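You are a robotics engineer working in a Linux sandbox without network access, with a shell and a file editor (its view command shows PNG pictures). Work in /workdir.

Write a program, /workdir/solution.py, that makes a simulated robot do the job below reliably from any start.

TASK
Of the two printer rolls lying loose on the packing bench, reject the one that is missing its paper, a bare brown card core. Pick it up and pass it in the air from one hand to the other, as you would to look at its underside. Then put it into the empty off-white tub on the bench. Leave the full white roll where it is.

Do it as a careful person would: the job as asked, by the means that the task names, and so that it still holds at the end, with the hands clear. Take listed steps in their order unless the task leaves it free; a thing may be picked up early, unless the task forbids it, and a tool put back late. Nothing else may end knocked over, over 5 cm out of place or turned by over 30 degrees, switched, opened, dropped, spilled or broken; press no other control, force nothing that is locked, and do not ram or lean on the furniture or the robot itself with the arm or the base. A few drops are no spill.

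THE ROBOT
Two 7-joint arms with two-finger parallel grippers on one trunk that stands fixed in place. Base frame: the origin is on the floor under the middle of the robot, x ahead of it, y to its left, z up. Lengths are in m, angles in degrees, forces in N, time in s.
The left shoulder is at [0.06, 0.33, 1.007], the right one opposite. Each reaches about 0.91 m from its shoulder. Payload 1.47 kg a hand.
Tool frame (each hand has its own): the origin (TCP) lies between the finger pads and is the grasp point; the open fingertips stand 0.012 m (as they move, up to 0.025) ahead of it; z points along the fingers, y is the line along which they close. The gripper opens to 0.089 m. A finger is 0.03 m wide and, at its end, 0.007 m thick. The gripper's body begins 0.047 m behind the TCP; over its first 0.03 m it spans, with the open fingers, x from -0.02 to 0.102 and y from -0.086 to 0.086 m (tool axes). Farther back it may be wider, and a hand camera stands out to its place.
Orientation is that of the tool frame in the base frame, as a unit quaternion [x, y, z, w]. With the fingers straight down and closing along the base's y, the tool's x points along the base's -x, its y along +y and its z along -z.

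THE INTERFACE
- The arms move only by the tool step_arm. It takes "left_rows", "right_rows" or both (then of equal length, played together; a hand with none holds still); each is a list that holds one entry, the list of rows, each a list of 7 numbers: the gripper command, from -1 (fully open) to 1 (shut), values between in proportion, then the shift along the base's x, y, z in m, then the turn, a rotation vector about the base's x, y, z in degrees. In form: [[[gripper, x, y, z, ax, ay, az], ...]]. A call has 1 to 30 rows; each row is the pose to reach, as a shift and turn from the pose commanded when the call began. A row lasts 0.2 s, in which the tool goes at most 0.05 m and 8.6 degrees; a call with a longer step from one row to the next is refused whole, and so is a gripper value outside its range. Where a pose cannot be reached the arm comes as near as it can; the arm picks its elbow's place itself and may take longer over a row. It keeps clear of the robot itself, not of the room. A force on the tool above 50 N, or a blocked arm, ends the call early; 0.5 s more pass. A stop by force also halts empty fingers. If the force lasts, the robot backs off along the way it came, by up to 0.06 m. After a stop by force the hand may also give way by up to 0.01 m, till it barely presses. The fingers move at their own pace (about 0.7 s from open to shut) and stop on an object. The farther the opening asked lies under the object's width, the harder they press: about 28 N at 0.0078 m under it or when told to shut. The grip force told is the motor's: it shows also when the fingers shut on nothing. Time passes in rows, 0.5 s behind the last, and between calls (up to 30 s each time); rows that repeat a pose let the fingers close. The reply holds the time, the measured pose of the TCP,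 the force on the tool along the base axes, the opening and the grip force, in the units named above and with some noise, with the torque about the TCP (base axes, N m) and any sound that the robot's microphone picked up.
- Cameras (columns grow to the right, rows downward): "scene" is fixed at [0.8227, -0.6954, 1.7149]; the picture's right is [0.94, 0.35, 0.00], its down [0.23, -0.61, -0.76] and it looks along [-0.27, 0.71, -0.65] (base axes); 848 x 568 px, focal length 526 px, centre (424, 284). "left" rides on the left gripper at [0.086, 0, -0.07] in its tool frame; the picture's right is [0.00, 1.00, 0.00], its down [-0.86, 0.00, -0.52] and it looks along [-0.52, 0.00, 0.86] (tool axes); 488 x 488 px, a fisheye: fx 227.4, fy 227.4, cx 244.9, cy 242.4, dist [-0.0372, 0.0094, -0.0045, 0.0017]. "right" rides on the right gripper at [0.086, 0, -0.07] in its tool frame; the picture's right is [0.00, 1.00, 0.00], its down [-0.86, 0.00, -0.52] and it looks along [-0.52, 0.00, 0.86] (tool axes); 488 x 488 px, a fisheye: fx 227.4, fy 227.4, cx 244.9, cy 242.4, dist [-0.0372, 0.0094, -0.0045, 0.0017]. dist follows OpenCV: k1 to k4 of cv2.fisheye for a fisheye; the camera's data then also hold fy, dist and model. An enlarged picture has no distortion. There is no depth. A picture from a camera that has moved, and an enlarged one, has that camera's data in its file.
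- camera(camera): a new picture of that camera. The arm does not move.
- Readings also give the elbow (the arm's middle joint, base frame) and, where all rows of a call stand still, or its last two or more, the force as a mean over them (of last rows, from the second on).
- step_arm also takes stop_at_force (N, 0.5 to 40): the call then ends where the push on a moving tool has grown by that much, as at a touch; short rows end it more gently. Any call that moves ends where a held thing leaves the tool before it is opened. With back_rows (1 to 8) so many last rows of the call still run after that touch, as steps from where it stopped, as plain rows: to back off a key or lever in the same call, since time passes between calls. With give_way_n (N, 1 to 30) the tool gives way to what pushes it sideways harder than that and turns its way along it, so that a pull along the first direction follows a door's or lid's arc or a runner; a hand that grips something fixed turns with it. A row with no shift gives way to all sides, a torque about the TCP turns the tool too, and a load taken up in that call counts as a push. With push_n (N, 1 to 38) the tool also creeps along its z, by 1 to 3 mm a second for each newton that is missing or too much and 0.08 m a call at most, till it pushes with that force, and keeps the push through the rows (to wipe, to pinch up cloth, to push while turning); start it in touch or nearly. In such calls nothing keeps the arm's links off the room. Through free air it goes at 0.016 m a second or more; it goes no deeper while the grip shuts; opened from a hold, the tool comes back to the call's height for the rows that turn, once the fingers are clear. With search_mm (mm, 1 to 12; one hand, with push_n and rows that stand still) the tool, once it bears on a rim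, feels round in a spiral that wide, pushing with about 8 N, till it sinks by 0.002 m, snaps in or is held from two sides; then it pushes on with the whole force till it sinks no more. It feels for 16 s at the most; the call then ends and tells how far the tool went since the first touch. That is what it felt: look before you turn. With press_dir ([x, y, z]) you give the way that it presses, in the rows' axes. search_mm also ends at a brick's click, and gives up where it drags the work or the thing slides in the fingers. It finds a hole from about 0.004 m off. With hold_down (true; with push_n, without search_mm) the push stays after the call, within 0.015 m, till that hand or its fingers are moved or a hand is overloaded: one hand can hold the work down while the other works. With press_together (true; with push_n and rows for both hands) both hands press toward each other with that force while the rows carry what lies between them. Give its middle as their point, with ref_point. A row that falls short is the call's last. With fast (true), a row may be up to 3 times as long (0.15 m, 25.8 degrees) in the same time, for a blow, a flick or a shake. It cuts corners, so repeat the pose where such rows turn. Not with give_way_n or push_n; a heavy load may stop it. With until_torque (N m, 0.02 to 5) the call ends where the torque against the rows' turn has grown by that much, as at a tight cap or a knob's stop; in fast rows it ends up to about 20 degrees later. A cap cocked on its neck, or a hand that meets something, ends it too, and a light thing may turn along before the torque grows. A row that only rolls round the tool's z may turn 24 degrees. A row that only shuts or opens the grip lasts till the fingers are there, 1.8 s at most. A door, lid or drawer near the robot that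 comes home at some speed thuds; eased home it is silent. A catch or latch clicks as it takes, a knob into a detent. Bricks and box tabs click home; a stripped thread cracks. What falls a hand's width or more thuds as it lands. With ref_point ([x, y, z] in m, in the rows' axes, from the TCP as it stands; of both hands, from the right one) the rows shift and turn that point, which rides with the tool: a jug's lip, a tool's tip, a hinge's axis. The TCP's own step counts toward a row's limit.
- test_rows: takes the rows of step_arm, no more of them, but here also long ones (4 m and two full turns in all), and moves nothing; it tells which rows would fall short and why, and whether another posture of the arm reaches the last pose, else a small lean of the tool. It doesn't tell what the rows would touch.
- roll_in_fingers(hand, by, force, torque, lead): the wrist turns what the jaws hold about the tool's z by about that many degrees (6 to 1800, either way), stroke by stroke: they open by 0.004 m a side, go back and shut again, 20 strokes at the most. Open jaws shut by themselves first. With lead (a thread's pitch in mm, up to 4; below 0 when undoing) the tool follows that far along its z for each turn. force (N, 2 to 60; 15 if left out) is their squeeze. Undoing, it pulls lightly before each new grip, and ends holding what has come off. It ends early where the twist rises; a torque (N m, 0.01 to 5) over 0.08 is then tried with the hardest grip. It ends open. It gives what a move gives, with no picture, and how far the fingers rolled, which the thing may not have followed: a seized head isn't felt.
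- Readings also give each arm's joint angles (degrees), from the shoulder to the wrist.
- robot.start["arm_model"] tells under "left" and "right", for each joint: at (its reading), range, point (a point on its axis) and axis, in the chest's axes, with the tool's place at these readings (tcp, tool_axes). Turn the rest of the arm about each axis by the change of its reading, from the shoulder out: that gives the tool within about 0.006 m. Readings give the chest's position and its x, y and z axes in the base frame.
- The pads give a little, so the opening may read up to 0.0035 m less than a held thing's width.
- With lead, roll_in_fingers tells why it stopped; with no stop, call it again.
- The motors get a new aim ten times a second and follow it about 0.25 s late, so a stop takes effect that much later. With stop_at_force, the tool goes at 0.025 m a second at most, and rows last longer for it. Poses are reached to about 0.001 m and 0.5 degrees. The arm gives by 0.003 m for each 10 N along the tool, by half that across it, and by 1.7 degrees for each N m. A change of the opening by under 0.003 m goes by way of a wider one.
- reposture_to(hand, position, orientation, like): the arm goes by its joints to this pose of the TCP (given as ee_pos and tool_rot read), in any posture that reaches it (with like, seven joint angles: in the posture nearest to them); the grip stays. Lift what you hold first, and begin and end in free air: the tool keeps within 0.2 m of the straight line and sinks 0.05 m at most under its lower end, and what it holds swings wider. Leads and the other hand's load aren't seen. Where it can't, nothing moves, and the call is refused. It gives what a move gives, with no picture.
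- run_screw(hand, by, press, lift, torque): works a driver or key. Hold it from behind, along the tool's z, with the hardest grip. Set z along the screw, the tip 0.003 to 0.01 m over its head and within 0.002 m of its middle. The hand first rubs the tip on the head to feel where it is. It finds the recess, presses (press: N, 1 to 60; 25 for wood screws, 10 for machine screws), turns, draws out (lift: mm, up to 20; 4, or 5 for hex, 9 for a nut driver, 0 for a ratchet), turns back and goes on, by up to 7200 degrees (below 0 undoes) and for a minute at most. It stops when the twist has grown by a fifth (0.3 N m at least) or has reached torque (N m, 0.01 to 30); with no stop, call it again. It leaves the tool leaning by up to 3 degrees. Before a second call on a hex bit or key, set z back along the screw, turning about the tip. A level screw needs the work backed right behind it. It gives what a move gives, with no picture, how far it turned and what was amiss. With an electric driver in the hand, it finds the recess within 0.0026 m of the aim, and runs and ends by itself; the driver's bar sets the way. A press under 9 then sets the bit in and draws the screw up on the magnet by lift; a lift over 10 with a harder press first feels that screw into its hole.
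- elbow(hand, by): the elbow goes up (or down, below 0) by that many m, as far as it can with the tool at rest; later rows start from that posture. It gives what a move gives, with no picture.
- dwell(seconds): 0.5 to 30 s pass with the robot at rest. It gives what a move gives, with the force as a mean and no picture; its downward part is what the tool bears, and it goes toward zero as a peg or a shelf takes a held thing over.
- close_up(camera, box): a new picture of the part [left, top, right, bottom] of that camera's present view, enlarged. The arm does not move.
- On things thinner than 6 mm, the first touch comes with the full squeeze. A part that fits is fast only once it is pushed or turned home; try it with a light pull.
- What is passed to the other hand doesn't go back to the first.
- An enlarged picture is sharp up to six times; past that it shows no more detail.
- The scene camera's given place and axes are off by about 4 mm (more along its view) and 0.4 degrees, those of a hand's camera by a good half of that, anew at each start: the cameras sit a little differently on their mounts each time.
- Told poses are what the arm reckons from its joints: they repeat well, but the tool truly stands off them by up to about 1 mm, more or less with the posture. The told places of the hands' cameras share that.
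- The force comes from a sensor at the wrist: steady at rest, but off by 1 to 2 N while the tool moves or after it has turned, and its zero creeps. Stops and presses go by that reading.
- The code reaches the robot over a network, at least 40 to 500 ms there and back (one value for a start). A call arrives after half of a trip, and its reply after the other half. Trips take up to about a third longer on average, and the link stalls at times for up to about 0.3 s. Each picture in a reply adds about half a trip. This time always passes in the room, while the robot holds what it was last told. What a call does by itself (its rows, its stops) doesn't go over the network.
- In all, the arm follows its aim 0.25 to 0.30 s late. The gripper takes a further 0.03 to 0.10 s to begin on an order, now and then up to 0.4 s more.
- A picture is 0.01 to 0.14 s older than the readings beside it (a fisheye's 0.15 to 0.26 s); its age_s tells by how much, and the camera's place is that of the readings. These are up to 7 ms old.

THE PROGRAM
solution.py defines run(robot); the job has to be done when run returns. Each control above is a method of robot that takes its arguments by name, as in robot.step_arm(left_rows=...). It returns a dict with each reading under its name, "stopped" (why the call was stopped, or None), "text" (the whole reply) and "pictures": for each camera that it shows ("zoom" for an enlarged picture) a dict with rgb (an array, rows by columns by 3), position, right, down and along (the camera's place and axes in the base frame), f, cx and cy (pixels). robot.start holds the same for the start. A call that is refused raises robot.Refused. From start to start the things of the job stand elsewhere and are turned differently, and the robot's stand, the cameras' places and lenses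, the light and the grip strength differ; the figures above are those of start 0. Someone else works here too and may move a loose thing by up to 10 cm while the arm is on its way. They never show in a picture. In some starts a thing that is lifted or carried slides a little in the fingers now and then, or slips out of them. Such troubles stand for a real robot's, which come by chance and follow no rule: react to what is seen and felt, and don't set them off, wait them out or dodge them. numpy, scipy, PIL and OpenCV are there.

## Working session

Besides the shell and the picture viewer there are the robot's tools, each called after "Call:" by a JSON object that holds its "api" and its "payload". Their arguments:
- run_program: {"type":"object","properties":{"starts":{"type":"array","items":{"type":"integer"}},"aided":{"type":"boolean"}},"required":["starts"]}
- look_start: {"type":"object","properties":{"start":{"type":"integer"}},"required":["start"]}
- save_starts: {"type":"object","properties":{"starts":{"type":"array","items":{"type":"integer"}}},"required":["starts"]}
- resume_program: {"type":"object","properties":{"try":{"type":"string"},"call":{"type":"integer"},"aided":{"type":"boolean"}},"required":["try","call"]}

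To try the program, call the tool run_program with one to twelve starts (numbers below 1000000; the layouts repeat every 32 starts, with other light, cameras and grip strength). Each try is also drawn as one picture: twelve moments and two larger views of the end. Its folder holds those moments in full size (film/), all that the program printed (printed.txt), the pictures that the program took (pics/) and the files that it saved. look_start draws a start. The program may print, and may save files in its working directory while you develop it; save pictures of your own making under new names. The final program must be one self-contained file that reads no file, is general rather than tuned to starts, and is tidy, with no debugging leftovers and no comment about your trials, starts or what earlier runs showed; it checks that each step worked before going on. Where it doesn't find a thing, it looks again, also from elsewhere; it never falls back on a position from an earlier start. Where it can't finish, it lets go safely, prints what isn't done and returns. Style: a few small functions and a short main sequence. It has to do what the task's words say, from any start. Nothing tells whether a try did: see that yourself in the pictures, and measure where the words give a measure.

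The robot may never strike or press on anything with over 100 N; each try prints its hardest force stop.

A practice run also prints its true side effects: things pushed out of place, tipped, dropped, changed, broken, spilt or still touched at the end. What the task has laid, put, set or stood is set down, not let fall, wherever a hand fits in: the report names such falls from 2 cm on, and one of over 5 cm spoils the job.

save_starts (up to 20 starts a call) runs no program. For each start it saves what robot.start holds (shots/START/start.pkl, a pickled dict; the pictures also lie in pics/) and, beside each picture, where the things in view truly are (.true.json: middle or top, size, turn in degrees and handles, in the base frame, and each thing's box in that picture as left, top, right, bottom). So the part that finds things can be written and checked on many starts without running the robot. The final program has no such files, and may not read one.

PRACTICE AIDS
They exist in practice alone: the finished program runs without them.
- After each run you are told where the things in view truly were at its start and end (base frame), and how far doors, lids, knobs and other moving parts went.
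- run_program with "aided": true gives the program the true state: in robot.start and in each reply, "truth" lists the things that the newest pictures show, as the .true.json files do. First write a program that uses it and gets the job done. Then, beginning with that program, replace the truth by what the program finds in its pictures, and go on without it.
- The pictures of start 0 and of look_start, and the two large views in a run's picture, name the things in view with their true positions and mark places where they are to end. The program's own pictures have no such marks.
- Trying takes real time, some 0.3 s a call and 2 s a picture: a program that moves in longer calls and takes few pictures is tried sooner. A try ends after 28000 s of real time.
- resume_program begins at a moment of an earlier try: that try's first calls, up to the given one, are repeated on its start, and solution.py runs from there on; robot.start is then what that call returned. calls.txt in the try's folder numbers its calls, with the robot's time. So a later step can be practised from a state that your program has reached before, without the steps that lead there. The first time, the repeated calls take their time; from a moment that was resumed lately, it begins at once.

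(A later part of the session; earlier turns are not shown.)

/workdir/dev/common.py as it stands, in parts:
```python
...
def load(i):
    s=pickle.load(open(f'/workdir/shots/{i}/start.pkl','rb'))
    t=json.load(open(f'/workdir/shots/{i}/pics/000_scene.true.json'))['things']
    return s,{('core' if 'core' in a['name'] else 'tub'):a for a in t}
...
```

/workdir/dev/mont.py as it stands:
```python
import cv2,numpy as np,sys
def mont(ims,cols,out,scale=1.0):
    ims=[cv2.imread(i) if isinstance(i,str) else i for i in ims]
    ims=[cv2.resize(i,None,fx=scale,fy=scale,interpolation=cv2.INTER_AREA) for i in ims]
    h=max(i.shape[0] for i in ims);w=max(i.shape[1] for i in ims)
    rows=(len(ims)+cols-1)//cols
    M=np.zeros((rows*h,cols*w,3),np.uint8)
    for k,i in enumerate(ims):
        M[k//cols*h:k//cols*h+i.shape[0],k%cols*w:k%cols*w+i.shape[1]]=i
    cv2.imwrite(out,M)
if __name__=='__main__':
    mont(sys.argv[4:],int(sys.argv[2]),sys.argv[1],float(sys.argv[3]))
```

View /workdir/dev/a.png

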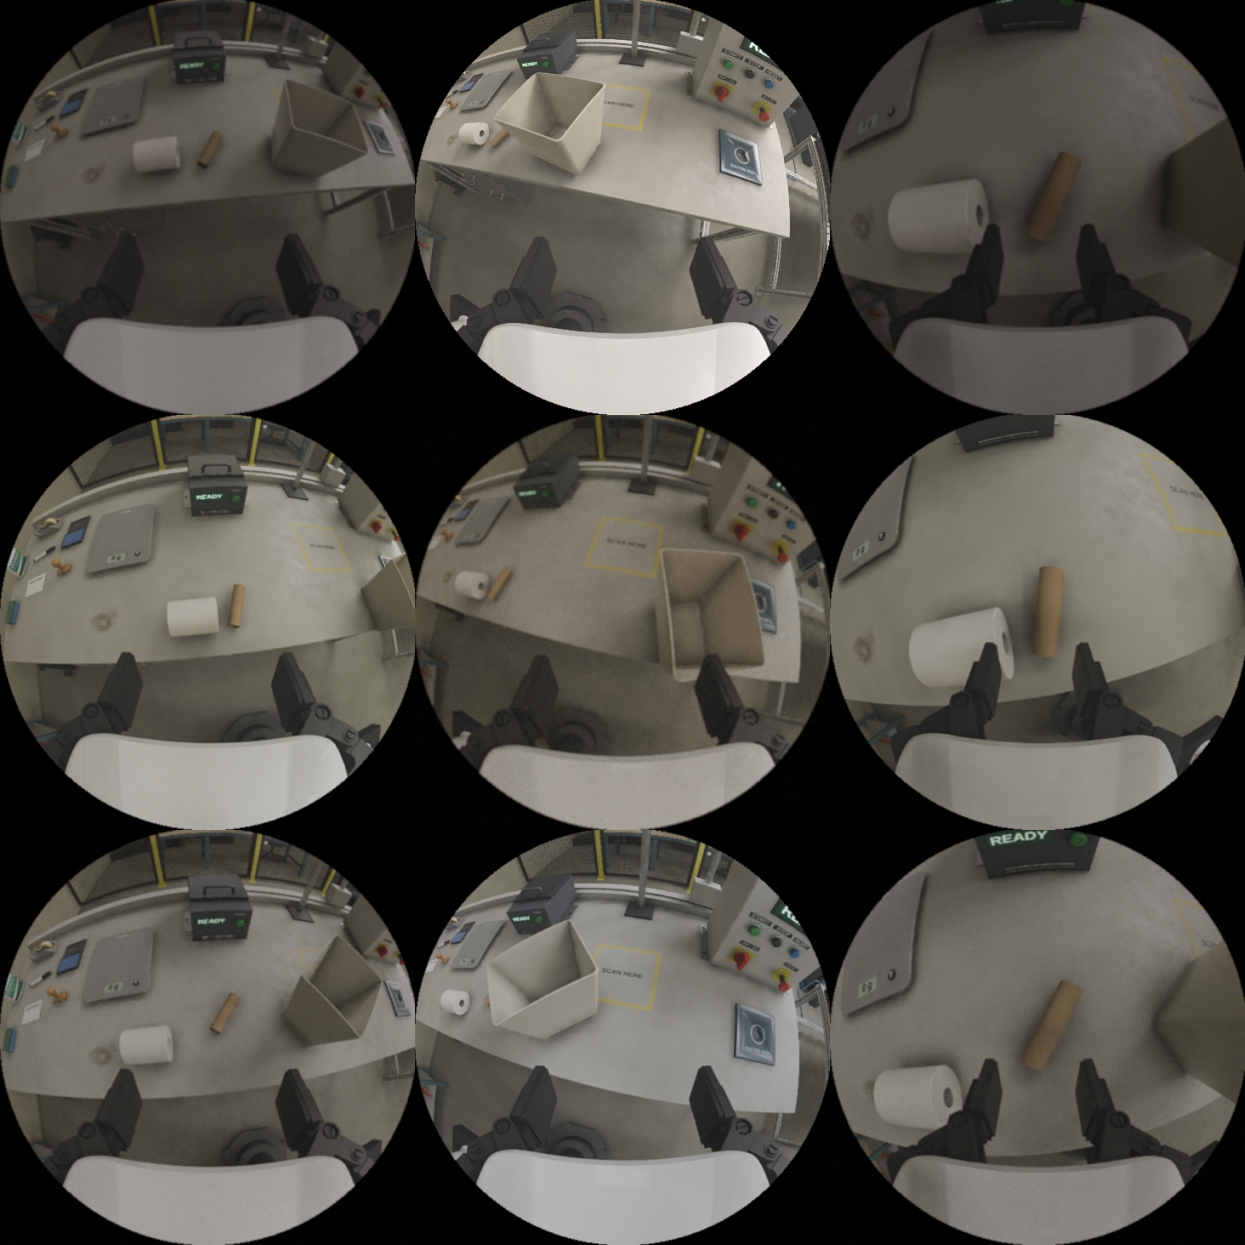

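```bash
cd /workdir; mkdir -p src; cat > src/a_head.py <<'E'
"""Reject the bare card core: pick it up, pass it from hand to hand, lower it into the tub.

Poses are 4 x 4 matrices in the base frame; a roll's own z is its axis. Units: m and radians.
"""
import cv2
import numpy as np
from scipy.ndimage import map_coordinates
from scipy.optimize import differential_evolution, least_squares, minimize
from scipy.spatial.transform import Rotation

# Sizes of the things and of the bench. Depths count from the bench's front edge.
BENCH_TOP = 0.88
CORE_RADIUS, CORE_LENGTH = 0.0146, 0.104
ROLL_RADIUS, ROLL_LENGTH = 0.04, 0.102
TUB_HALF = np.array([0.0985, 0.0785])
TUB_FLOOR, TUB_RIM, TUB_TAPER, TUB_WALL = BENCH_TOP + 0.004, BENCH_TOP + 0.2, 0.1, 0.003
SCANNER_DEPTH, SCANNER_UNDERSIDE = 0.25, BENCH_TOP + 0.43
MACHINES_DEPTH = 0.38

# The robot.
SHOULDER = {"left": np.array([0.06, 0.33, 1.007]), "right": np.array([0.06, -0.33, 1.007])}
OTHER = {"left": "right", "right": "left"}
UPPER_ARM, FOREARM, FOREARM_KINK = 0.2977, 0.3511, 0.222
WRIST_BACK, WRIST_SIDE = 0.247, 0.076
FINGERTIP = 0.024
GAP_FULL, GAP_APPROACH, GAP_RELEASE, GAP_GRIP = 0.089, 0.046, 0.038, 0.022


class Setback(Exception):
    """A step did not work out."""


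# ---------------------------------------------------------------- geometry

def turn(axis, angle):
    """Pose(s) turned about the x, y or z axis (0, 1 or 2)."""
    i, j = (axis + 1) % 3, (axis + 2) % 3
    pose = np.tile(np.eye(4), np.shape(angle) + (1, 1))
    pose[..., i, i] = pose[..., j, j] = np.cos(angle)
    pose[..., j, i], pose[..., i, j] = np.sin(angle), -np.sin(angle)
    return pose


def shift(x, y, z):
    """Pose(s) shifted without a turn."""
    offset = np.stack(np.broadcast_arrays(x, y, z), -1)
    pose = np.tile(np.eye(4), offset.shape[:-1] + (1, 1))
    pose[..., :3, 3] = offset
    return pose


def transform(pose, points):
    return points @ np.swapaxes(pose[..., :3, :3], -1, -2) + pose[..., None, :3, 3]


def dot(a, b):
    return np.sum(a * b, -1, keepdims=True)


def unit(vector):
    return vector / np.sqrt(dot(vector, vector) + 1e-18)


def lying(x, y, yaw, radius):
    """Pose of a roll that lies on the bench."""
    return shift(x, y, BENCH_TOP + radius) @ turn(2, yaw) @ turn(1, np.pi / 2)


def facing(hand, x, y):
    """Orientation with the fingers down and the hand's camera away from the shoulder."""
    return turn(2, np.arctan2(y - SHOULDER[hand][1], x - SHOULDER[hand][0])) @ turn(0, np.pi)


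def to_pose(hand, coords):
    """Tool pose(s) from x, y, z and the swing, pitch and roll of the wrist."""
    x, y, z, swing, pitch, roll = np.moveaxis(np.asarray(coords, float), -1, 0)
    return shift(x, y, z) @ facing(hand, x, y) @ turn(0, swing) @ turn(1, pitch) @ turn(2, roll)


def to_coords(hand, pose):
    """Inverse of to_pose. Straight lines in these coordinates never wind the wrist up."""
    wrist = facing(hand, *pose[:2, 3]).T @ pose
    return np.r_[pose[:3, 3], Rotation.from_matrix(wrist[:3, :3]).as_euler("XYZ")]


E
cat > src/b_see.py <<'E'
# ---------------------------------------------------------------- seeing

class View:
    """A picture with its camera model, as log brightness and white-balanced log colour."""

    def __init__(self, picture):
        self.eye = np.asarray(picture["position"])
        self.axes = np.array([picture["right"], picture["down"], picture["along"]])
        self.centre = np.array([picture["cx"], picture["cy"]]) - 0.5
        self.focal = np.array([picture["f"], picture.get("fy", picture["f"])])
        self.angles = np.linspace(0, 1.55, 1000)
        self.radii = np.tan(self.angles)
        if picture.get("model") == "fisheye":
            self.radii = self.angles * np.polyval([*picture["dist"][::-1], 1], self.angles ** 2)
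        rgb = np.log(cv2.GaussianBlur(picture["rgb"].astype(np.float32), (0, 0), 0.8) + 3)
        self.light = rgb.mean(2)
        colour = -np.diff(rgb)
        colour -= np.median(colour[self.light >= np.percentile(self.light, 70)], 0)
        self.red, self.yellow = colour[..., 0], colour[..., 1]

    def project(self, points):
        local = (points - self.eye) @ self.axes.T
        angle = np.arctan2(np.hypot(local[..., 0], local[..., 1]), local[..., 2])
        radius = np.interp(angle, self.angles, self.radii)[..., None]
        return self.centre + self.focal * radius * unit(local[..., :2])

    def rays(self, pixels):
        flat = (pixels - self.centre) / self.focal
        angle = np.interp(np.sqrt(dot(flat, flat)), self.radii, self.angles)
        return np.c_[unit(flat) * np.sin(angle), np.cos(angle)] @ self.axes

    def light_at(self, points):
        """Log brightness where the points appear; NaN outside the picture."""
        pixels = np.moveaxis(self.project(points), -1, 0)[::-1]
        return map_coordinates(self.light, pixels, order=1, cval=np.nan)

    def brown(self):
        return (self.red - 0.15 * self.yellow > 0.075) & (self.yellow > 0.4 * self.red)


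def level_grid(near, far, height, step):
    """Points of a level plane across the bench, as an array over x and y."""
    x, y = np.meshgrid(np.arange(near, far, step), np.arange(-0.7, 0.75, step), indexing="ij")
    return np.stack([x, y, np.full_like(x, height)], -1)


def outlines(mask):
    """Pixel outlines of the patches in a mask, specks left out."""
    mask = cv2.morphologyEx(mask.astype(np.uint8), cv2.MORPH_OPEN, np.ones((3, 3), np.uint8))
    contours, _ = cv2.findContours(mask, cv2.RETR_EXTERNAL, cv2.CHAIN_APPROX_NONE)
    return [contour[:, 0] for contour in contours if cv2.contourArea(contour) > 50]


def tangent_planes(view, outline):
    """Planes through the camera that graze an outline, as rows of outward normal and offset."""
    rays = view.rays(outline)
    middle = unit(rays.mean(0))
    side = unit(np.cross(middle, view.axes[1]))
    angles = np.linspace(0, 2 * np.pi, 48, endpoint=False)[:, None]
    outward = np.cos(angles) * side + np.sin(angles) * np.cross(middle, side)
    extent = (outward @ (rays / dot(rays, middle)).T).max(1, keepdims=True)
    normals = unit(outward - extent * middle)
    return np.c_[normals, -normals @ view.eye]


def fit_cylinder(planes, radius, length, pose_of, guesses):
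    """The pose_of(numbers) at which a cylinder best touches the planes, and its mean misfit."""
    def overhang(numbers):
        lean, distance = (planes @ pose_of(numbers))[:, 2:].T
        return distance + length / 2 * abs(lean) + radius * np.sqrt(abs(1 - lean ** 2))

    best = min((least_squares(overhang, guess, loss="soft_l1", f_scale=0.001, x_scale="jac")
                for guess in guesses), key=lambda fit: fit.cost)
    return pose_of(best.x), abs(best.fun).mean()


def fit_on_bench(view, outline, radius, length):
    """Pose and misfit of a cylinder with this outline that lies or stands on the bench."""
    planes, ray = tangent_planes(view, outline), view.rays(outline).mean(0)
    x, y, _ = view.eye + ray * (BENCH_TOP + radius - view.eye[2]) / min(ray[2], -0.1)
    flat = fit_cylinder(planes, radius, length, lambda n: lying(*n, radius),
                        [(x, y, yaw) for yaw in (0.0, 1.0, 2.0)])
    upright = fit_cylinder(planes, radius, length, lambda n: shift(*n, BENCH_TOP + length / 2),
                           [(x, y)])
    return flat if flat[1] < 1.5 * upright[1] else upright


def find_core(view, edge):
    """Pose of the brown patch that has the core's size and is on the bench, or None."""
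    fits = [fit_on_bench(view, outline, CORE_RADIUS, CORE_LENGTH)
            for outline in outlines(view.brown())
            if cv2.contourArea(outline) > 0.8 * cv2.contourArea(cv2.convexHull(outline))]
    fits = [(pose, misfit) for pose, misfit in fits
            if misfit < 0.003 and 0 < pose[0, 3] - edge < 0.45 and abs(pose[1, 3]) < 0.7]
    return min(fits, key=lambda fit: fit[1])[0] if fits else None


def find_roll(view, edge):
    """Pose of the bright patch that has the full roll's size and is on the bench, or None."""
    around = cv2.morphologyEx(view.light, cv2.MORPH_OPEN, np.ones((75, 75), np.uint8))
    fits = [fit_on_bench(view, outline, ROLL_RADIUS, ROLL_LENGTH)
            for level in (0.12, 0.2, 0.28) for outline in outlines(view.light - around > level)
            if cv2.contourArea(outline) > max(500, 0.88 * cv2.contourArea(cv2.convexHull(outline)))]
    fits = [(pose, misfit) for pose, misfit in fits
            if misfit < 0.008 and 0 < pose[0, 3] - edge < 0.35 and abs(pose[1, 3]) < 0.7]
    return min(fits, key=lambda fit: fit[1])[0] if fits else None


def find_bench_edge(view):
    """The x at which the dark floor gives way to the light bench top, or None."""
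    grid = level_grid(0.4, 0.85, BENCH_TOP, 0.004)[:, 90:270]
    light = view.light_at(grid)
    rise = np.clip(np.nan_to_num(light[2:] - light[:-2]), -0.25, 0.25).mean(1)
    return grid[1 + rise.argmax(), 0, 0] if rise.max() > 0.06 else None


def rim_points():
    """Points along the four sides of the tub's rim, and their outward normals, in its frame."""
    normals = np.array([[1.0, 0, 0], [0, 1, 0], [-1, 0, 0], [0, -1, 0]])[:, None]
    along = np.linspace(-0.85, 0.85, 18)[:, None] * np.roll(normals, 1, 0)
    return (normals + along) * [*TUB_HALF, 0], normals


def rim_score(views, x, y, yaw, width):
    """From 0 to 1, how clearly the views show a light ridge along the whole of this rim."""
    points, normals = rim_points()
    lines = transform(shift(x, y, TUB_RIM) @ turn(2, yaw),
                      np.array([points - width * normals, points, points + width * normals]))
    light = np.array([view.light_at(lines) for view in views])
    ridge = np.tanh(np.nan_to_num(light[:, [1]] - light[:, [0, 2]]) / 0.15)
    return np.sqrt(np.clip(ridge.mean((0, 1, 3)), 0, 1)).mean() ** 2


def refine_tub(views, tub):
    """The tub's pose near a guess, and the score of its rim there."""
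    best = np.array([tub[0, 3], tub[1, 3], np.arctan2(tub[1, 0], tub[0, 0])])
    for width in (0.007, 0.004):
        simplex = best + np.r_[np.zeros((1, 3)), np.diag([width, width, 10 * width])] / 2
        fit = minimize(lambda n: -rim_score(views, *n, width), best, method="Nelder-Mead",
                       options={"initial_simplex": simplex, "xatol": 3e-4, "fatol": 1e-3})
        best = fit.x
    return shift(*best[:2], TUB_RIM) @ turn(2, best[2]), -fit.fun


def find_tub(views, edge):
    """Pose of the middle of the tub's rim, searched for over the whole bench, or None."""
    step, pad = 0.005, 27
    grid = level_grid(edge - pad * step, edge + MACHINES_DEPTH + pad * step, TUB_RIM, step)
    slopes = np.nan_to_num([np.stack(np.gradient(view.light_at(grid)), -1) for view in views])
    centres = grid[pad:-pad, pad:-pad]
    guesses = []
    for yaw in np.radians(np.arange(0, 180, 3)):
        rotation = turn(2, yaw)
        steep = abs(slopes @ rotation[:2, :2])
        edges = np.tanh(np.maximum(steep - 2 * steep[..., ::-1], 0) / 0.04).mean(0)
        cells = np.rint(transform(rotation, rim_points()[0]) / step).astype(int)
        votes = sum(np.sqrt(sum(edges[pad + i:i - pad, pad + j:j - pad, k % 2] for i, j, _ in side))
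                    for k, side in enumerate(cells))
        guesses.append((votes.max(), shift(*centres.reshape(-1, 3)[votes.argmax()]) @ rotation))
    guesses.sort(key=lambda guess: -guess[0])
    tub, score = max((refine_tub(views, pose) for _, pose in guesses[:6]), key=lambda fit: fit[1])
    return tub if score > 0.3 else None


E
cat > dev/t4.py <<'E'
import glob,pickle,time,re
exec(open('src/a_head.py').read()+open('src/b_see.py').read())
np.set_printoptions(precision=1,suppress=True,linewidth=200)
def err(p,t,col):
    if p is None: return '   None     '
    return '%4.1f %4.1f %4.1f'%(*(1000*(p[:2,3]-t['centre'][:2])),(np.degrees(np.arctan2(p[1,col],p[0,col]))-t['yaw']+90)%180-90)
W={}
for d in sorted(glob.glob('runs/00[78]_*'),key=lambda s:int(s.split('start')[1])):
    o=pickle.load(open(d+'/out.pkl','rb')); V=[View(list(r['pictures'].values())[0]) for r in o]
    T={t['name']:t for r in o for t in r['truth']}; c,u,r=T['spent card core'],T['white tub'],T['paper roll']
    t0=time.time(); e=find_bench_edge(V[0]); tub=find_tub(V[:3],e); rl=find_roll(V[1],e)
    W[int(d.split('start')[1])]=(e,c,u,r)
    print(d[14:],'%.3f'%e,'C',*[err(find_core(V[k],e),c,2)+'|' for k in (0,1,3)],'R',err(rl,r,2),'T',err(tub,u,0),*['%s %.2f|'%(err(a,u,0),b) for a,b in (refine_tub([V[k]],tub) for k in (0,2))] if tub is not None else '','%.1fs'%(time.time()-t0))
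pickle.dump(W,open('dev/worlds.pkl','wb'))
E
OMP_NUM_THREADS=1 python3 dev/t4.py
```

```text
0 0.648 C  3.2  3.6  2.2|    None     |  3.2  0.4 -0.1| R    None      T  1.2 -0.3  0.3  2.0 -0.8  0.4 0.78| -3.3 -1.1  0.4 0.64| 1.0s
1 0.504 C  4.4  9.6 -1.7|  1.2  1.6  1.9|  0.3 -0.3  0.5| R    None      T    None      0.8s
2 0.596 C    None     |  4.7  1.3 -1.4|  4.4  1.8 -0.0| R    None      T  3.3 -3.0  0.0  6.4 -0.7 -0.0 0.22|  1.8 -3.7  0.3 0.49| 0.6s
3 0.504 C  4.3 -2.6 -1.2| -2.0 -0.9 -0.1| -2.7 -0.8 -0.1| R  6.9  1.1 -2.6 T  5.1 -3.9 -0.1  5.8 -4.9  0.3 0.60|  3.4 -3.3  0.4 0.59| 0.8s
4 0.556 C  6.2 -4.5 -0.5|  2.5 -0.7 -0.3|  0.4 -0.1  0.0| R  2.0 -3.7  2.7 T -0.9  3.3  0.1  6.1  1.6  0.6 0.24| -1.3  2.9 -0.2 0.66| 0.8s
5 0.696 C -6.6 -6.0  0.3|    None     | -1.0 -2.8  0.5| R    None      T    None      1.4s
6 0.600 C -1.9 -4.4 -0.1|  2.3  0.4  0.2|  0.9  1.0 -0.0| R  3.1 -0.6  0.8 T  1.9 -3.4 -0.0  1.8 -3.2  0.1 0.67|  2.1 -4.3 -0.3 0.29| 0.8s
7 0.600 C -3.0  0.9  0.3|    None     |  4.1 -0.8 -0.9| R    None      T  2.4 -4.0 -0.1 -2.6 -0.2  0.4 0.80|  2.6 -3.4 -0.3 0.40| 0.6s
8 0.684 C    None     |    None     |    None     | R    None      T    None      0.8s
9 0.600 C -0.9  3.1 -0.1| -2.4 -3.2 -0.7| -1.5 -1.1  0.4| R 11.0 -0.6  1.0 T  1.0 -0.8 -0.4  1.7  1.1 -0.3 0.79|  0.8 -2.4 -0.5 0.58| 1.0s
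10 0.644 C -10.3 -4.8 -0.1|  6.5 -0.2 -0.3|  4.8  0.8  0.1| R    None      T    None      0.7sTraceback (most recent call last):
  File "/workdir/dev/t4.py", line 11, in <module>
    t0=time.time(); e=find_bench_edge(V[0]); tub=find_tub(V[:3],e); rl=find_roll(V[1],e)
                                                 ~~~~~~~~^^^^^^^^^
  File "<string>", line 233, in find_tub
TypeError: unsupported operand type(s) for -: 'NoneType' and 'float'
```

```bash
cd /workdir; cat > dev/t5.py <<'E'
import glob,pickle,time,re,sys
from mont import mont
exec(open('src/a_head.py').read()+open('src/b_see.py').read())
ims=[]
for i,k in ((0,1),(5,1),(1,2)):
    o=pickle.load(open(glob.glob(f'runs/00[78]_start{i}')[0]+'/out.pkl','rb')); p=list(o[k]['pictures'].values())[0]; v=View(p)
    g=lambda a,s:cv2.cvtColor(np.uint8(np.clip(a*s,0,255)),cv2.COLOR_GRAY2BGR)[40:320]
    around = cv2.morphologyEx(v.light, cv2.MORPH_OPEN, np.ones((75, 75), np.uint8))
    ims+=[p['rgb'][40:320,:,::-1],g(v.brown(),255),g(v.light-around,500)]
    for ol in outlines(v.brown()):
        f=fit_on_bench(v,ol,CORE_RADIUS,CORE_LENGTH); print(i,ol.mean(0).round(),cv2.contourArea(ol)/cv2.contourArea(cv2.convexHull(ol)),f[0][:3,3].round(3),f[1])
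    c=[t for t in o[0]['truth'] if 'core' in t['name']][0]; u,w=v.project(np.array(c['centre'])).astype(int)
    print(np.round([v.red[w,u-12:u+13],v.yellow[w,u-12:u+13],v.light[w,u-12:u+13]-4],2))
mont(ims,3,'dev/a.png')
E
OMP_NUM_THREADS=1 python3 dev/t5.py
```

```text
0 [253. 176.] 0.8922374429223744 [0.832 0.232 0.895] 0.0036644136864932377
0 [ 54. 170.] 0.7592997811816192 [0.988 0.867 0.895] 0.00335559716019148
[[0.13 0.13 0.13 0.15 0.15 0.15 0.15 0.15 0.15 0.14 0.14 0.13 0.13 0.14
  0.16 0.16 0.15 0.14 0.14 0.14 0.14 0.14 0.14 0.13 0.12]
 [0.19 0.2  0.19 0.2  0.2  0.2  0.19 0.19 0.2  0.2  0.2  0.2  0.21 0.21
  0.2  0.18 0.19 0.2  0.21 0.2  0.19 0.18 0.17 0.16 0.15]
 [0.28 0.3  0.32 0.34 0.39 0.42 0.45 0.48 0.51 0.54 0.57 0.61 0.63 0.65
  0.67 0.71 0.74 0.75 0.76 0.78 0.79 0.8  0.82 0.84 0.84]]
5 [247. 175.] 0.9324853228962818 [0.835 0.245 0.895] 0.0033770889484169217
5 [ 69. 153.] 0.7762096774193549 [1.041 0.813 0.895] 0.004200166126355025
[[-0.    0.    0.01  0.01  0.02  0.04  0.07  0.1   0.13  0.15  0.16  0.16
   0.16  0.15  0.15  0.16  0.17  0.17  0.16  0.15  0.13  0.1   0.06  0.04
   0.02]
 [ 0.03  0.03  0.03  0.03  0.04  0.05  0.07  0.12  0.17  0.21  0.22  0.23
   0.23  0.23  0.22  0.22  0.21  0.2   0.2   0.2   0.17  0.13  0.08  0.05
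   0.03]
 [ 0.43  0.42  0.41  0.4   0.38  0.34  0.26  0.18  0.15  0.16  0.2   0.25
   0.28  0.31  0.32  0.32  0.32  0.32  0.29  0.26  0.24  0.25  0.27  0.29
   0.31]]
1 [ 59. 202.] 0.9098196392785571 [0.682 0.367 0.895] 0.005005098261904953
1 [ 15. 162.] 0.9203539823008849 [0.817 0.898 0.895] 0.0027238170738551107
[[0.01 0.01 0.01 0.01 0.   0.   0.01 0.02 0.04 0.07 0.1  0.12 0.13 0.13
  0.13 0.14 0.14 0.13 0.11 0.06 0.03 0.02 0.02 0.01 0.01]
 [0.02 0.02 0.02 0.02 0.02 0.02 0.02 0.03 0.05 0.1  0.14 0.17 0.18 0.18
  0.18 0.19 0.19 0.17 0.14 0.09 0.05 0.03 0.02 0.02 0.02]
 [1.04 1.04 1.04 1.04 1.04 1.05 1.05 1.05 1.02 0.95 0.91 0.93 0.94 0.93
  0.9  0.83 0.73 0.6  0.52 0.55 0.66 0.8  0.89 0.95 0.99]]
```

View /workdir/dev/a.png

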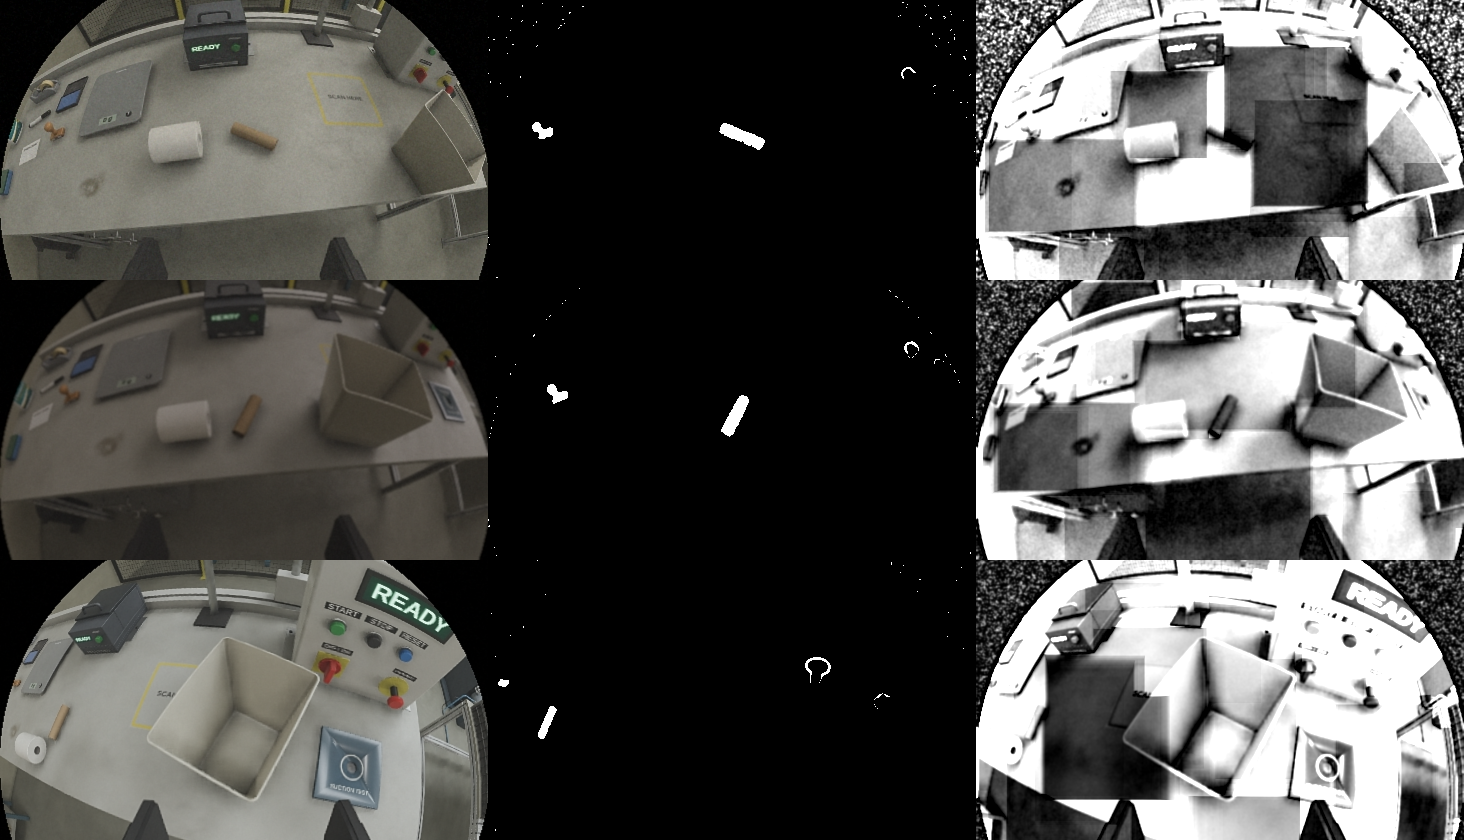

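```bash
cd /workdir; python3 - <<'E'
s=open('src/b_see.py').read()
s=s.replace("self.yellow > 0.075","self.yellow > 0.055")
s=s.replace(".T).max(1, keepdims=True)",".T).max(1, keepdims=True) + 0.5 / view.focal[0]")
s=s.replace("around = cv2.morphologyEx(view.light, cv2.MORPH_OPEN, np.ones((75, 75), np.uint8))","around = cv2.medianBlur(np.rint(view.light * 45).astype(np.uint8), 101) / 45")
s=s.replace("(0.12, 0.2, 0.28)","(0.05, 0.1, 0.15, 0.2)")
s=s.replace("    return tub if score > 0.3 else None","    print('   score %.2f'%score,end='')\n    return tub")
s=s.replace("""    rise = np.clip(np.nan_to_num(light[2:] - light[:-2]), -0.25, 0.25).mean(1)
    return grid[1 + rise.argmax(), 0, 0] if rise.max() > 0.06 else None""","""    rise = np.tanh(np.nan_to_num(light[2:] - light[:-2]) / 0.1).mean(1)
    print('rise %.2f %.2f'%(rise.max(),rise[abs(np.arange(len(rise))-rise.argmax())>4].max()),end='')
    return grid[1 + rise.argmax(), 0, 0]""")
open('src/b_see.py','w').write(s)
E
OMP_NUM_THREADS=1 python3 dev/t4.py
```

```text
rise 0.67 0.23   score 0.360 0.648 C  2.8  3.4 -0.7|  1.6  2.3 -0.6|  3.0  0.4 -0.0| R    None      T  1.2 -0.3  0.3  2.0 -0.8  0.4 0.78| -3.3 -1.1  0.4 0.64| 0.9s
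rise 1.00 0.19   score 0.261 0.508 C  4.3  9.3  0.4|  0.1  1.2  0.1|  0.2 -0.2  0.3| R    None      T  3.2  6.0  0.1  5.8  5.2  0.3 0.59| -0.4 -0.9  0.2 0.73| 0.8s
rise 0.94 0.26   score 0.422 0.596 C -3.1 -8.3 -0.2|  4.0  1.5 -1.2|  4.6  1.8 -0.3| R 11.5  4.0 -3.5 T  3.3 -3.0  0.0  6.4 -0.7 -0.0 0.22|  1.8 -3.7  0.3 0.49| 0.8s
rise 0.39 0.36   score 0.083 0.648 C    None     |    None     |    None     | R  5.7  1.2 -4.1 T 150.5 -83.2 10.3 150.8 -83.6 11.2 0.20| 146.5 -88.5  2.0 0.08| 0.8s
rise 0.95 0.21   score 0.334 0.556 C  6.4 -4.0 -0.5|  1.1 -0.3 -0.8|  0.4  0.0 -0.4| R  3.0 -4.0 -0.3 T -0.9  3.3  0.1  6.1  1.6  0.6 0.24| -1.3  2.9 -0.2 0.66| 0.9s
rise 0.79 0.25   score 0.295 0.696 C -6.1 -6.1 -0.0| -1.4 -3.1  0.1| -1.1 -2.8  0.3| R    None      T -3.8 -3.7  0.3 -4.6 -5.0  0.1 0.78|  1.0 -1.7  0.1 0.44| 0.7s
rise 0.78 0.25   score 0.366 0.604 C -1.8 -4.5 -0.8|  1.3  1.0 -0.0|  0.8  0.9  0.1| R  4.8 -0.1  0.2 T  1.9 -3.4 -0.0  1.8 -3.1  0.1 0.67|  2.0 -4.3 -0.3 0.29| 1.0s
rise 0.98 0.28   score 0.317 0.600 C -2.7  1.2 -0.3|  5.8 -2.5 -0.8|  4.2 -0.4 -0.7| R  7.5 -3.1 -2.2 T  2.4 -4.0 -0.1 -2.6 -0.2  0.4 0.80|  2.6 -3.4 -0.3 0.40| 0.9s
rise 0.39 0.31   score 0.148 0.684 C    None     |    None     |    None     | R    None      T 34.9 18.4  0.0 35.1 17.5  0.2 0.21| 35.9 20.3  0.5 0.21| 1.1s
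rise 0.85 0.18   score 0.379 0.600 C -1.4  3.1  1.0| -2.3 -2.9 -0.0| -1.7 -1.2  0.3| R  6.7 -1.0  1.0 T  1.0 -0.8 -0.4  1.7  1.1 -0.3 0.79|  0.8 -2.4 -0.5 0.58| 0.9s
rise 1.00 0.20   score 0.2610 0.644 C -10.4 -5.5  0.8|  6.1  0.1  0.2|  4.7  0.7  0.2| R 30.2  1.5  0.3 T  0.0 -0.5  0.1 -5.7  0.4  0.1 0.60|  0.1  0.7  0.2 0.71| 0.9s
rise 0.30 0.26   score 0.2211 0.544 C -5.9  1.3 -0.8|  4.2  1.3 -0.9|  2.4  2.2  0.0| R  7.6  0.4 -3.3 T -4.7 -2.0  0.7 -6.6 -2.1  0.2 0.67| -1.8 -2.4  0.3 0.50| 0.7s
rise 0.99 0.28   score 0.2212 0.644 C -5.9  3.3 -0.7|  4.0  0.1 -0.3|  1.5  1.1 -0.1| R  6.2 -1.0 -3.8 T  0.4  1.5  0.1 -5.4  3.3  0.5 0.71|  0.6  8.3 -0.4 0.21| 0.7s
rise 0.46 0.24   score 0.2413 0.656 C  2.6 -9.7 -1.2| -0.5 -1.8 -0.5| -1.7  0.2  0.1| R    None      T  0.6  0.7 -0.1  7.1  5.3 -0.2 0.01|  1.3  0.9 -0.4 0.65| 0.8s
rise 0.99 0.17   score 0.3114 0.700 C -0.8  4.0 -0.6|  0.3  3.0 -0.9|  0.6  2.1 -0.6| R 23.2  7.5 -4.4 T -1.2  2.6  0.2 -0.7  6.2  0.5 0.13| -2.6  2.5 -0.1 0.63| 0.7s
rise 0.65 0.22   score 0.2015 0.604 C  3.1 -1.6  0.3|  2.8  5.2  0.2| -0.5  2.8 -0.1| R  4.2  7.2 -0.9 T  5.0  2.6  0.5  5.9  1.9  0.2 0.71| -1.6 -4.8 -0.1 0.45| 0.8s
rise 0.96 0.36   score 0.2716 0.548 C -4.1  2.9 -0.1|  2.0 -3.6  0.3|  1.1 -2.0  0.2| R  3.2 -2.3 -2.5 T -4.7  1.7  0.0 -4.8  1.7 -0.0 0.78| -1.8 -3.0  0.2 0.28| 0.8s
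rise 0.51 0.19   score 0.2117 0.504 C  4.6  4.2 -0.1|  1.1  2.6 -0.5|  2.1  1.2  0.6| R    None      T  0.4  0.8  0.1  5.3 -1.7  0.2 0.49| -0.1 -1.4  0.3 0.51| 0.9s
rise 1.00 0.21   score 0.2918 0.704 C  4.5 10.0  0.9|  1.8 -3.7  0.7|  1.0 -3.7  0.8| R  4.5 -3.2 -1.4 T  0.3 -3.7 -0.2  4.2  2.7 -0.2 0.53| -1.3 -4.7 -0.7 0.36| 0.6s
rise 0.93 0.21   score 0.2719 0.548 C -0.0 -1.5 -0.4| -2.2  3.0 -0.2| -2.3  1.8 -0.4| R 13.8  4.8 -1.8 T  0.6 -0.8  0.4  0.0 -2.7  0.3 0.60|  3.0  0.5 -0.1 0.55| 1.0s
rise 0.91 0.22   score 0.2820 0.648 C -2.7  5.6  0.7|  1.0 -4.7  0.8|  0.7 -3.3  0.1| R 17.3 -2.0 -10.0 T -2.0  2.1  0.5 -1.9  2.4  0.3 0.69|  5.4 -0.0 -0.2 0.32| 1.2s
rise 0.40 0.31   score 0.2221 0.592 C -11.0  2.0  1.1| -3.3 -1.0 -0.5| -3.3 -2.3  0.7| R  6.6 -2.2  1.2 T -7.3  3.5  1.0 -7.6  4.1  0.8 0.75| -0.9  0.5  0.5 0.63| 1.0s
rise 1.00 0.13   score 0.2722 0.596 C -2.8  2.3 -0.2|  2.8  2.6 -0.5|  0.8  2.2  0.0| R    None      T  4.2 -2.6  0.6 -2.9  2.0  0.2 0.77|  4.3 -2.3  0.5 0.63| 0.9s
rise 0.71 0.18   score 0.2323 0.648 C -4.8 -5.6 -0.1|  0.8  3.4  0.4|  0.2  2.8  0.1| R  6.1  5.8 -2.2 T  0.6  1.6  0.7 -1.6 -6.5  0.7 0.69|  1.8  2.2  0.3 0.68| 0.9s
```

```bash
cd /workdir; cat > dev/t6.py <<'E'
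import glob,pickle,time,re,sys
from mont import mont
exec(open('src/a_head.py').read()+open('src/b_see.py').read())
np.set_printoptions(precision=4,suppress=True,linewidth=200)
ims=[]
for i in (2,10,1,21):
    s=pickle.load(open(f'shots/{i}/start.pkl','rb')); p=s['pictures']['left']
    T=shift(*s['left_ee_pos']);T[:3,:3]=Rotation.from_quat(s['left_tool_rot']).as_matrix()
    def C(p):
        m=shift(*p['position']);m[:3,:3]=np.c_[p['right'],p['down'],p['along']];return m
    M=np.linalg.inv(T)@C(p); print(M[:3,3],M[:3,2],p['f'],p['cx'],p['cy'],s['left_finger_gap'])
    o=pickle.load(open(glob.glob(f'runs/00[78]_start{i}')[0]+'/out.pkl','rb')); p=o[1]['pictures']['left']; v=View(p); T=C(p)@np.linalg.inv(M)
    im=cv2.resize(np.uint8(np.clip(p['rgb'][260:400,30:460,::-1]*(110/p['rgb'][260:400].mean()),0,255)),None,fx=3,fy=3,interpolation=cv2.INTER_CUBIC)
    for sg in (1,-1):
        g=sg*0.0444
        for L in ([[-.015,g,-.025],[-.015,g,.012],[.015,g,.012],[.015,g+sg*.007,.012],[.015,g+sg*.007,0.003],[.015,g+sg*.013,.003],[.015,g+sg*.013,-.02]],[[.02,sg*y,-.047] for y in np.linspace(0,.04,6)]):
            uv=(v.project(transform(T,np.array(L)))+.5-[30,260])*3
            cv2.polylines(im,[np.int32(uv)],False,(0,255,0))
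    ims.append(im)
print(o[1].keys())
mont(ims[:3],1,'dev/a.png')
E
OMP_NUM_THREADS=1 python3 dev/t6.py
```

```text
[ 0.085   0.0012 -0.0699] [-0.5164 -0.0009  0.8563] 227.4 244.9 242.4 0.0888
[ 0.0845 -0.0011 -0.0696] [-0.5167 -0.0027  0.8562] 227.4 244.9 242.4 0.0888
[ 0.0853 -0.0011 -0.0696] [-0.5174  0.0006  0.8558] 227.4 244.9 242.4 0.0887
[ 0.0864 -0.0013 -0.0695] [-0.5189  0.002   0.8548] 227.4 244.9 242.4 0.0887
dict_keys(['stopped', 'text', 'taken', 'truth', 'pictures'])
```

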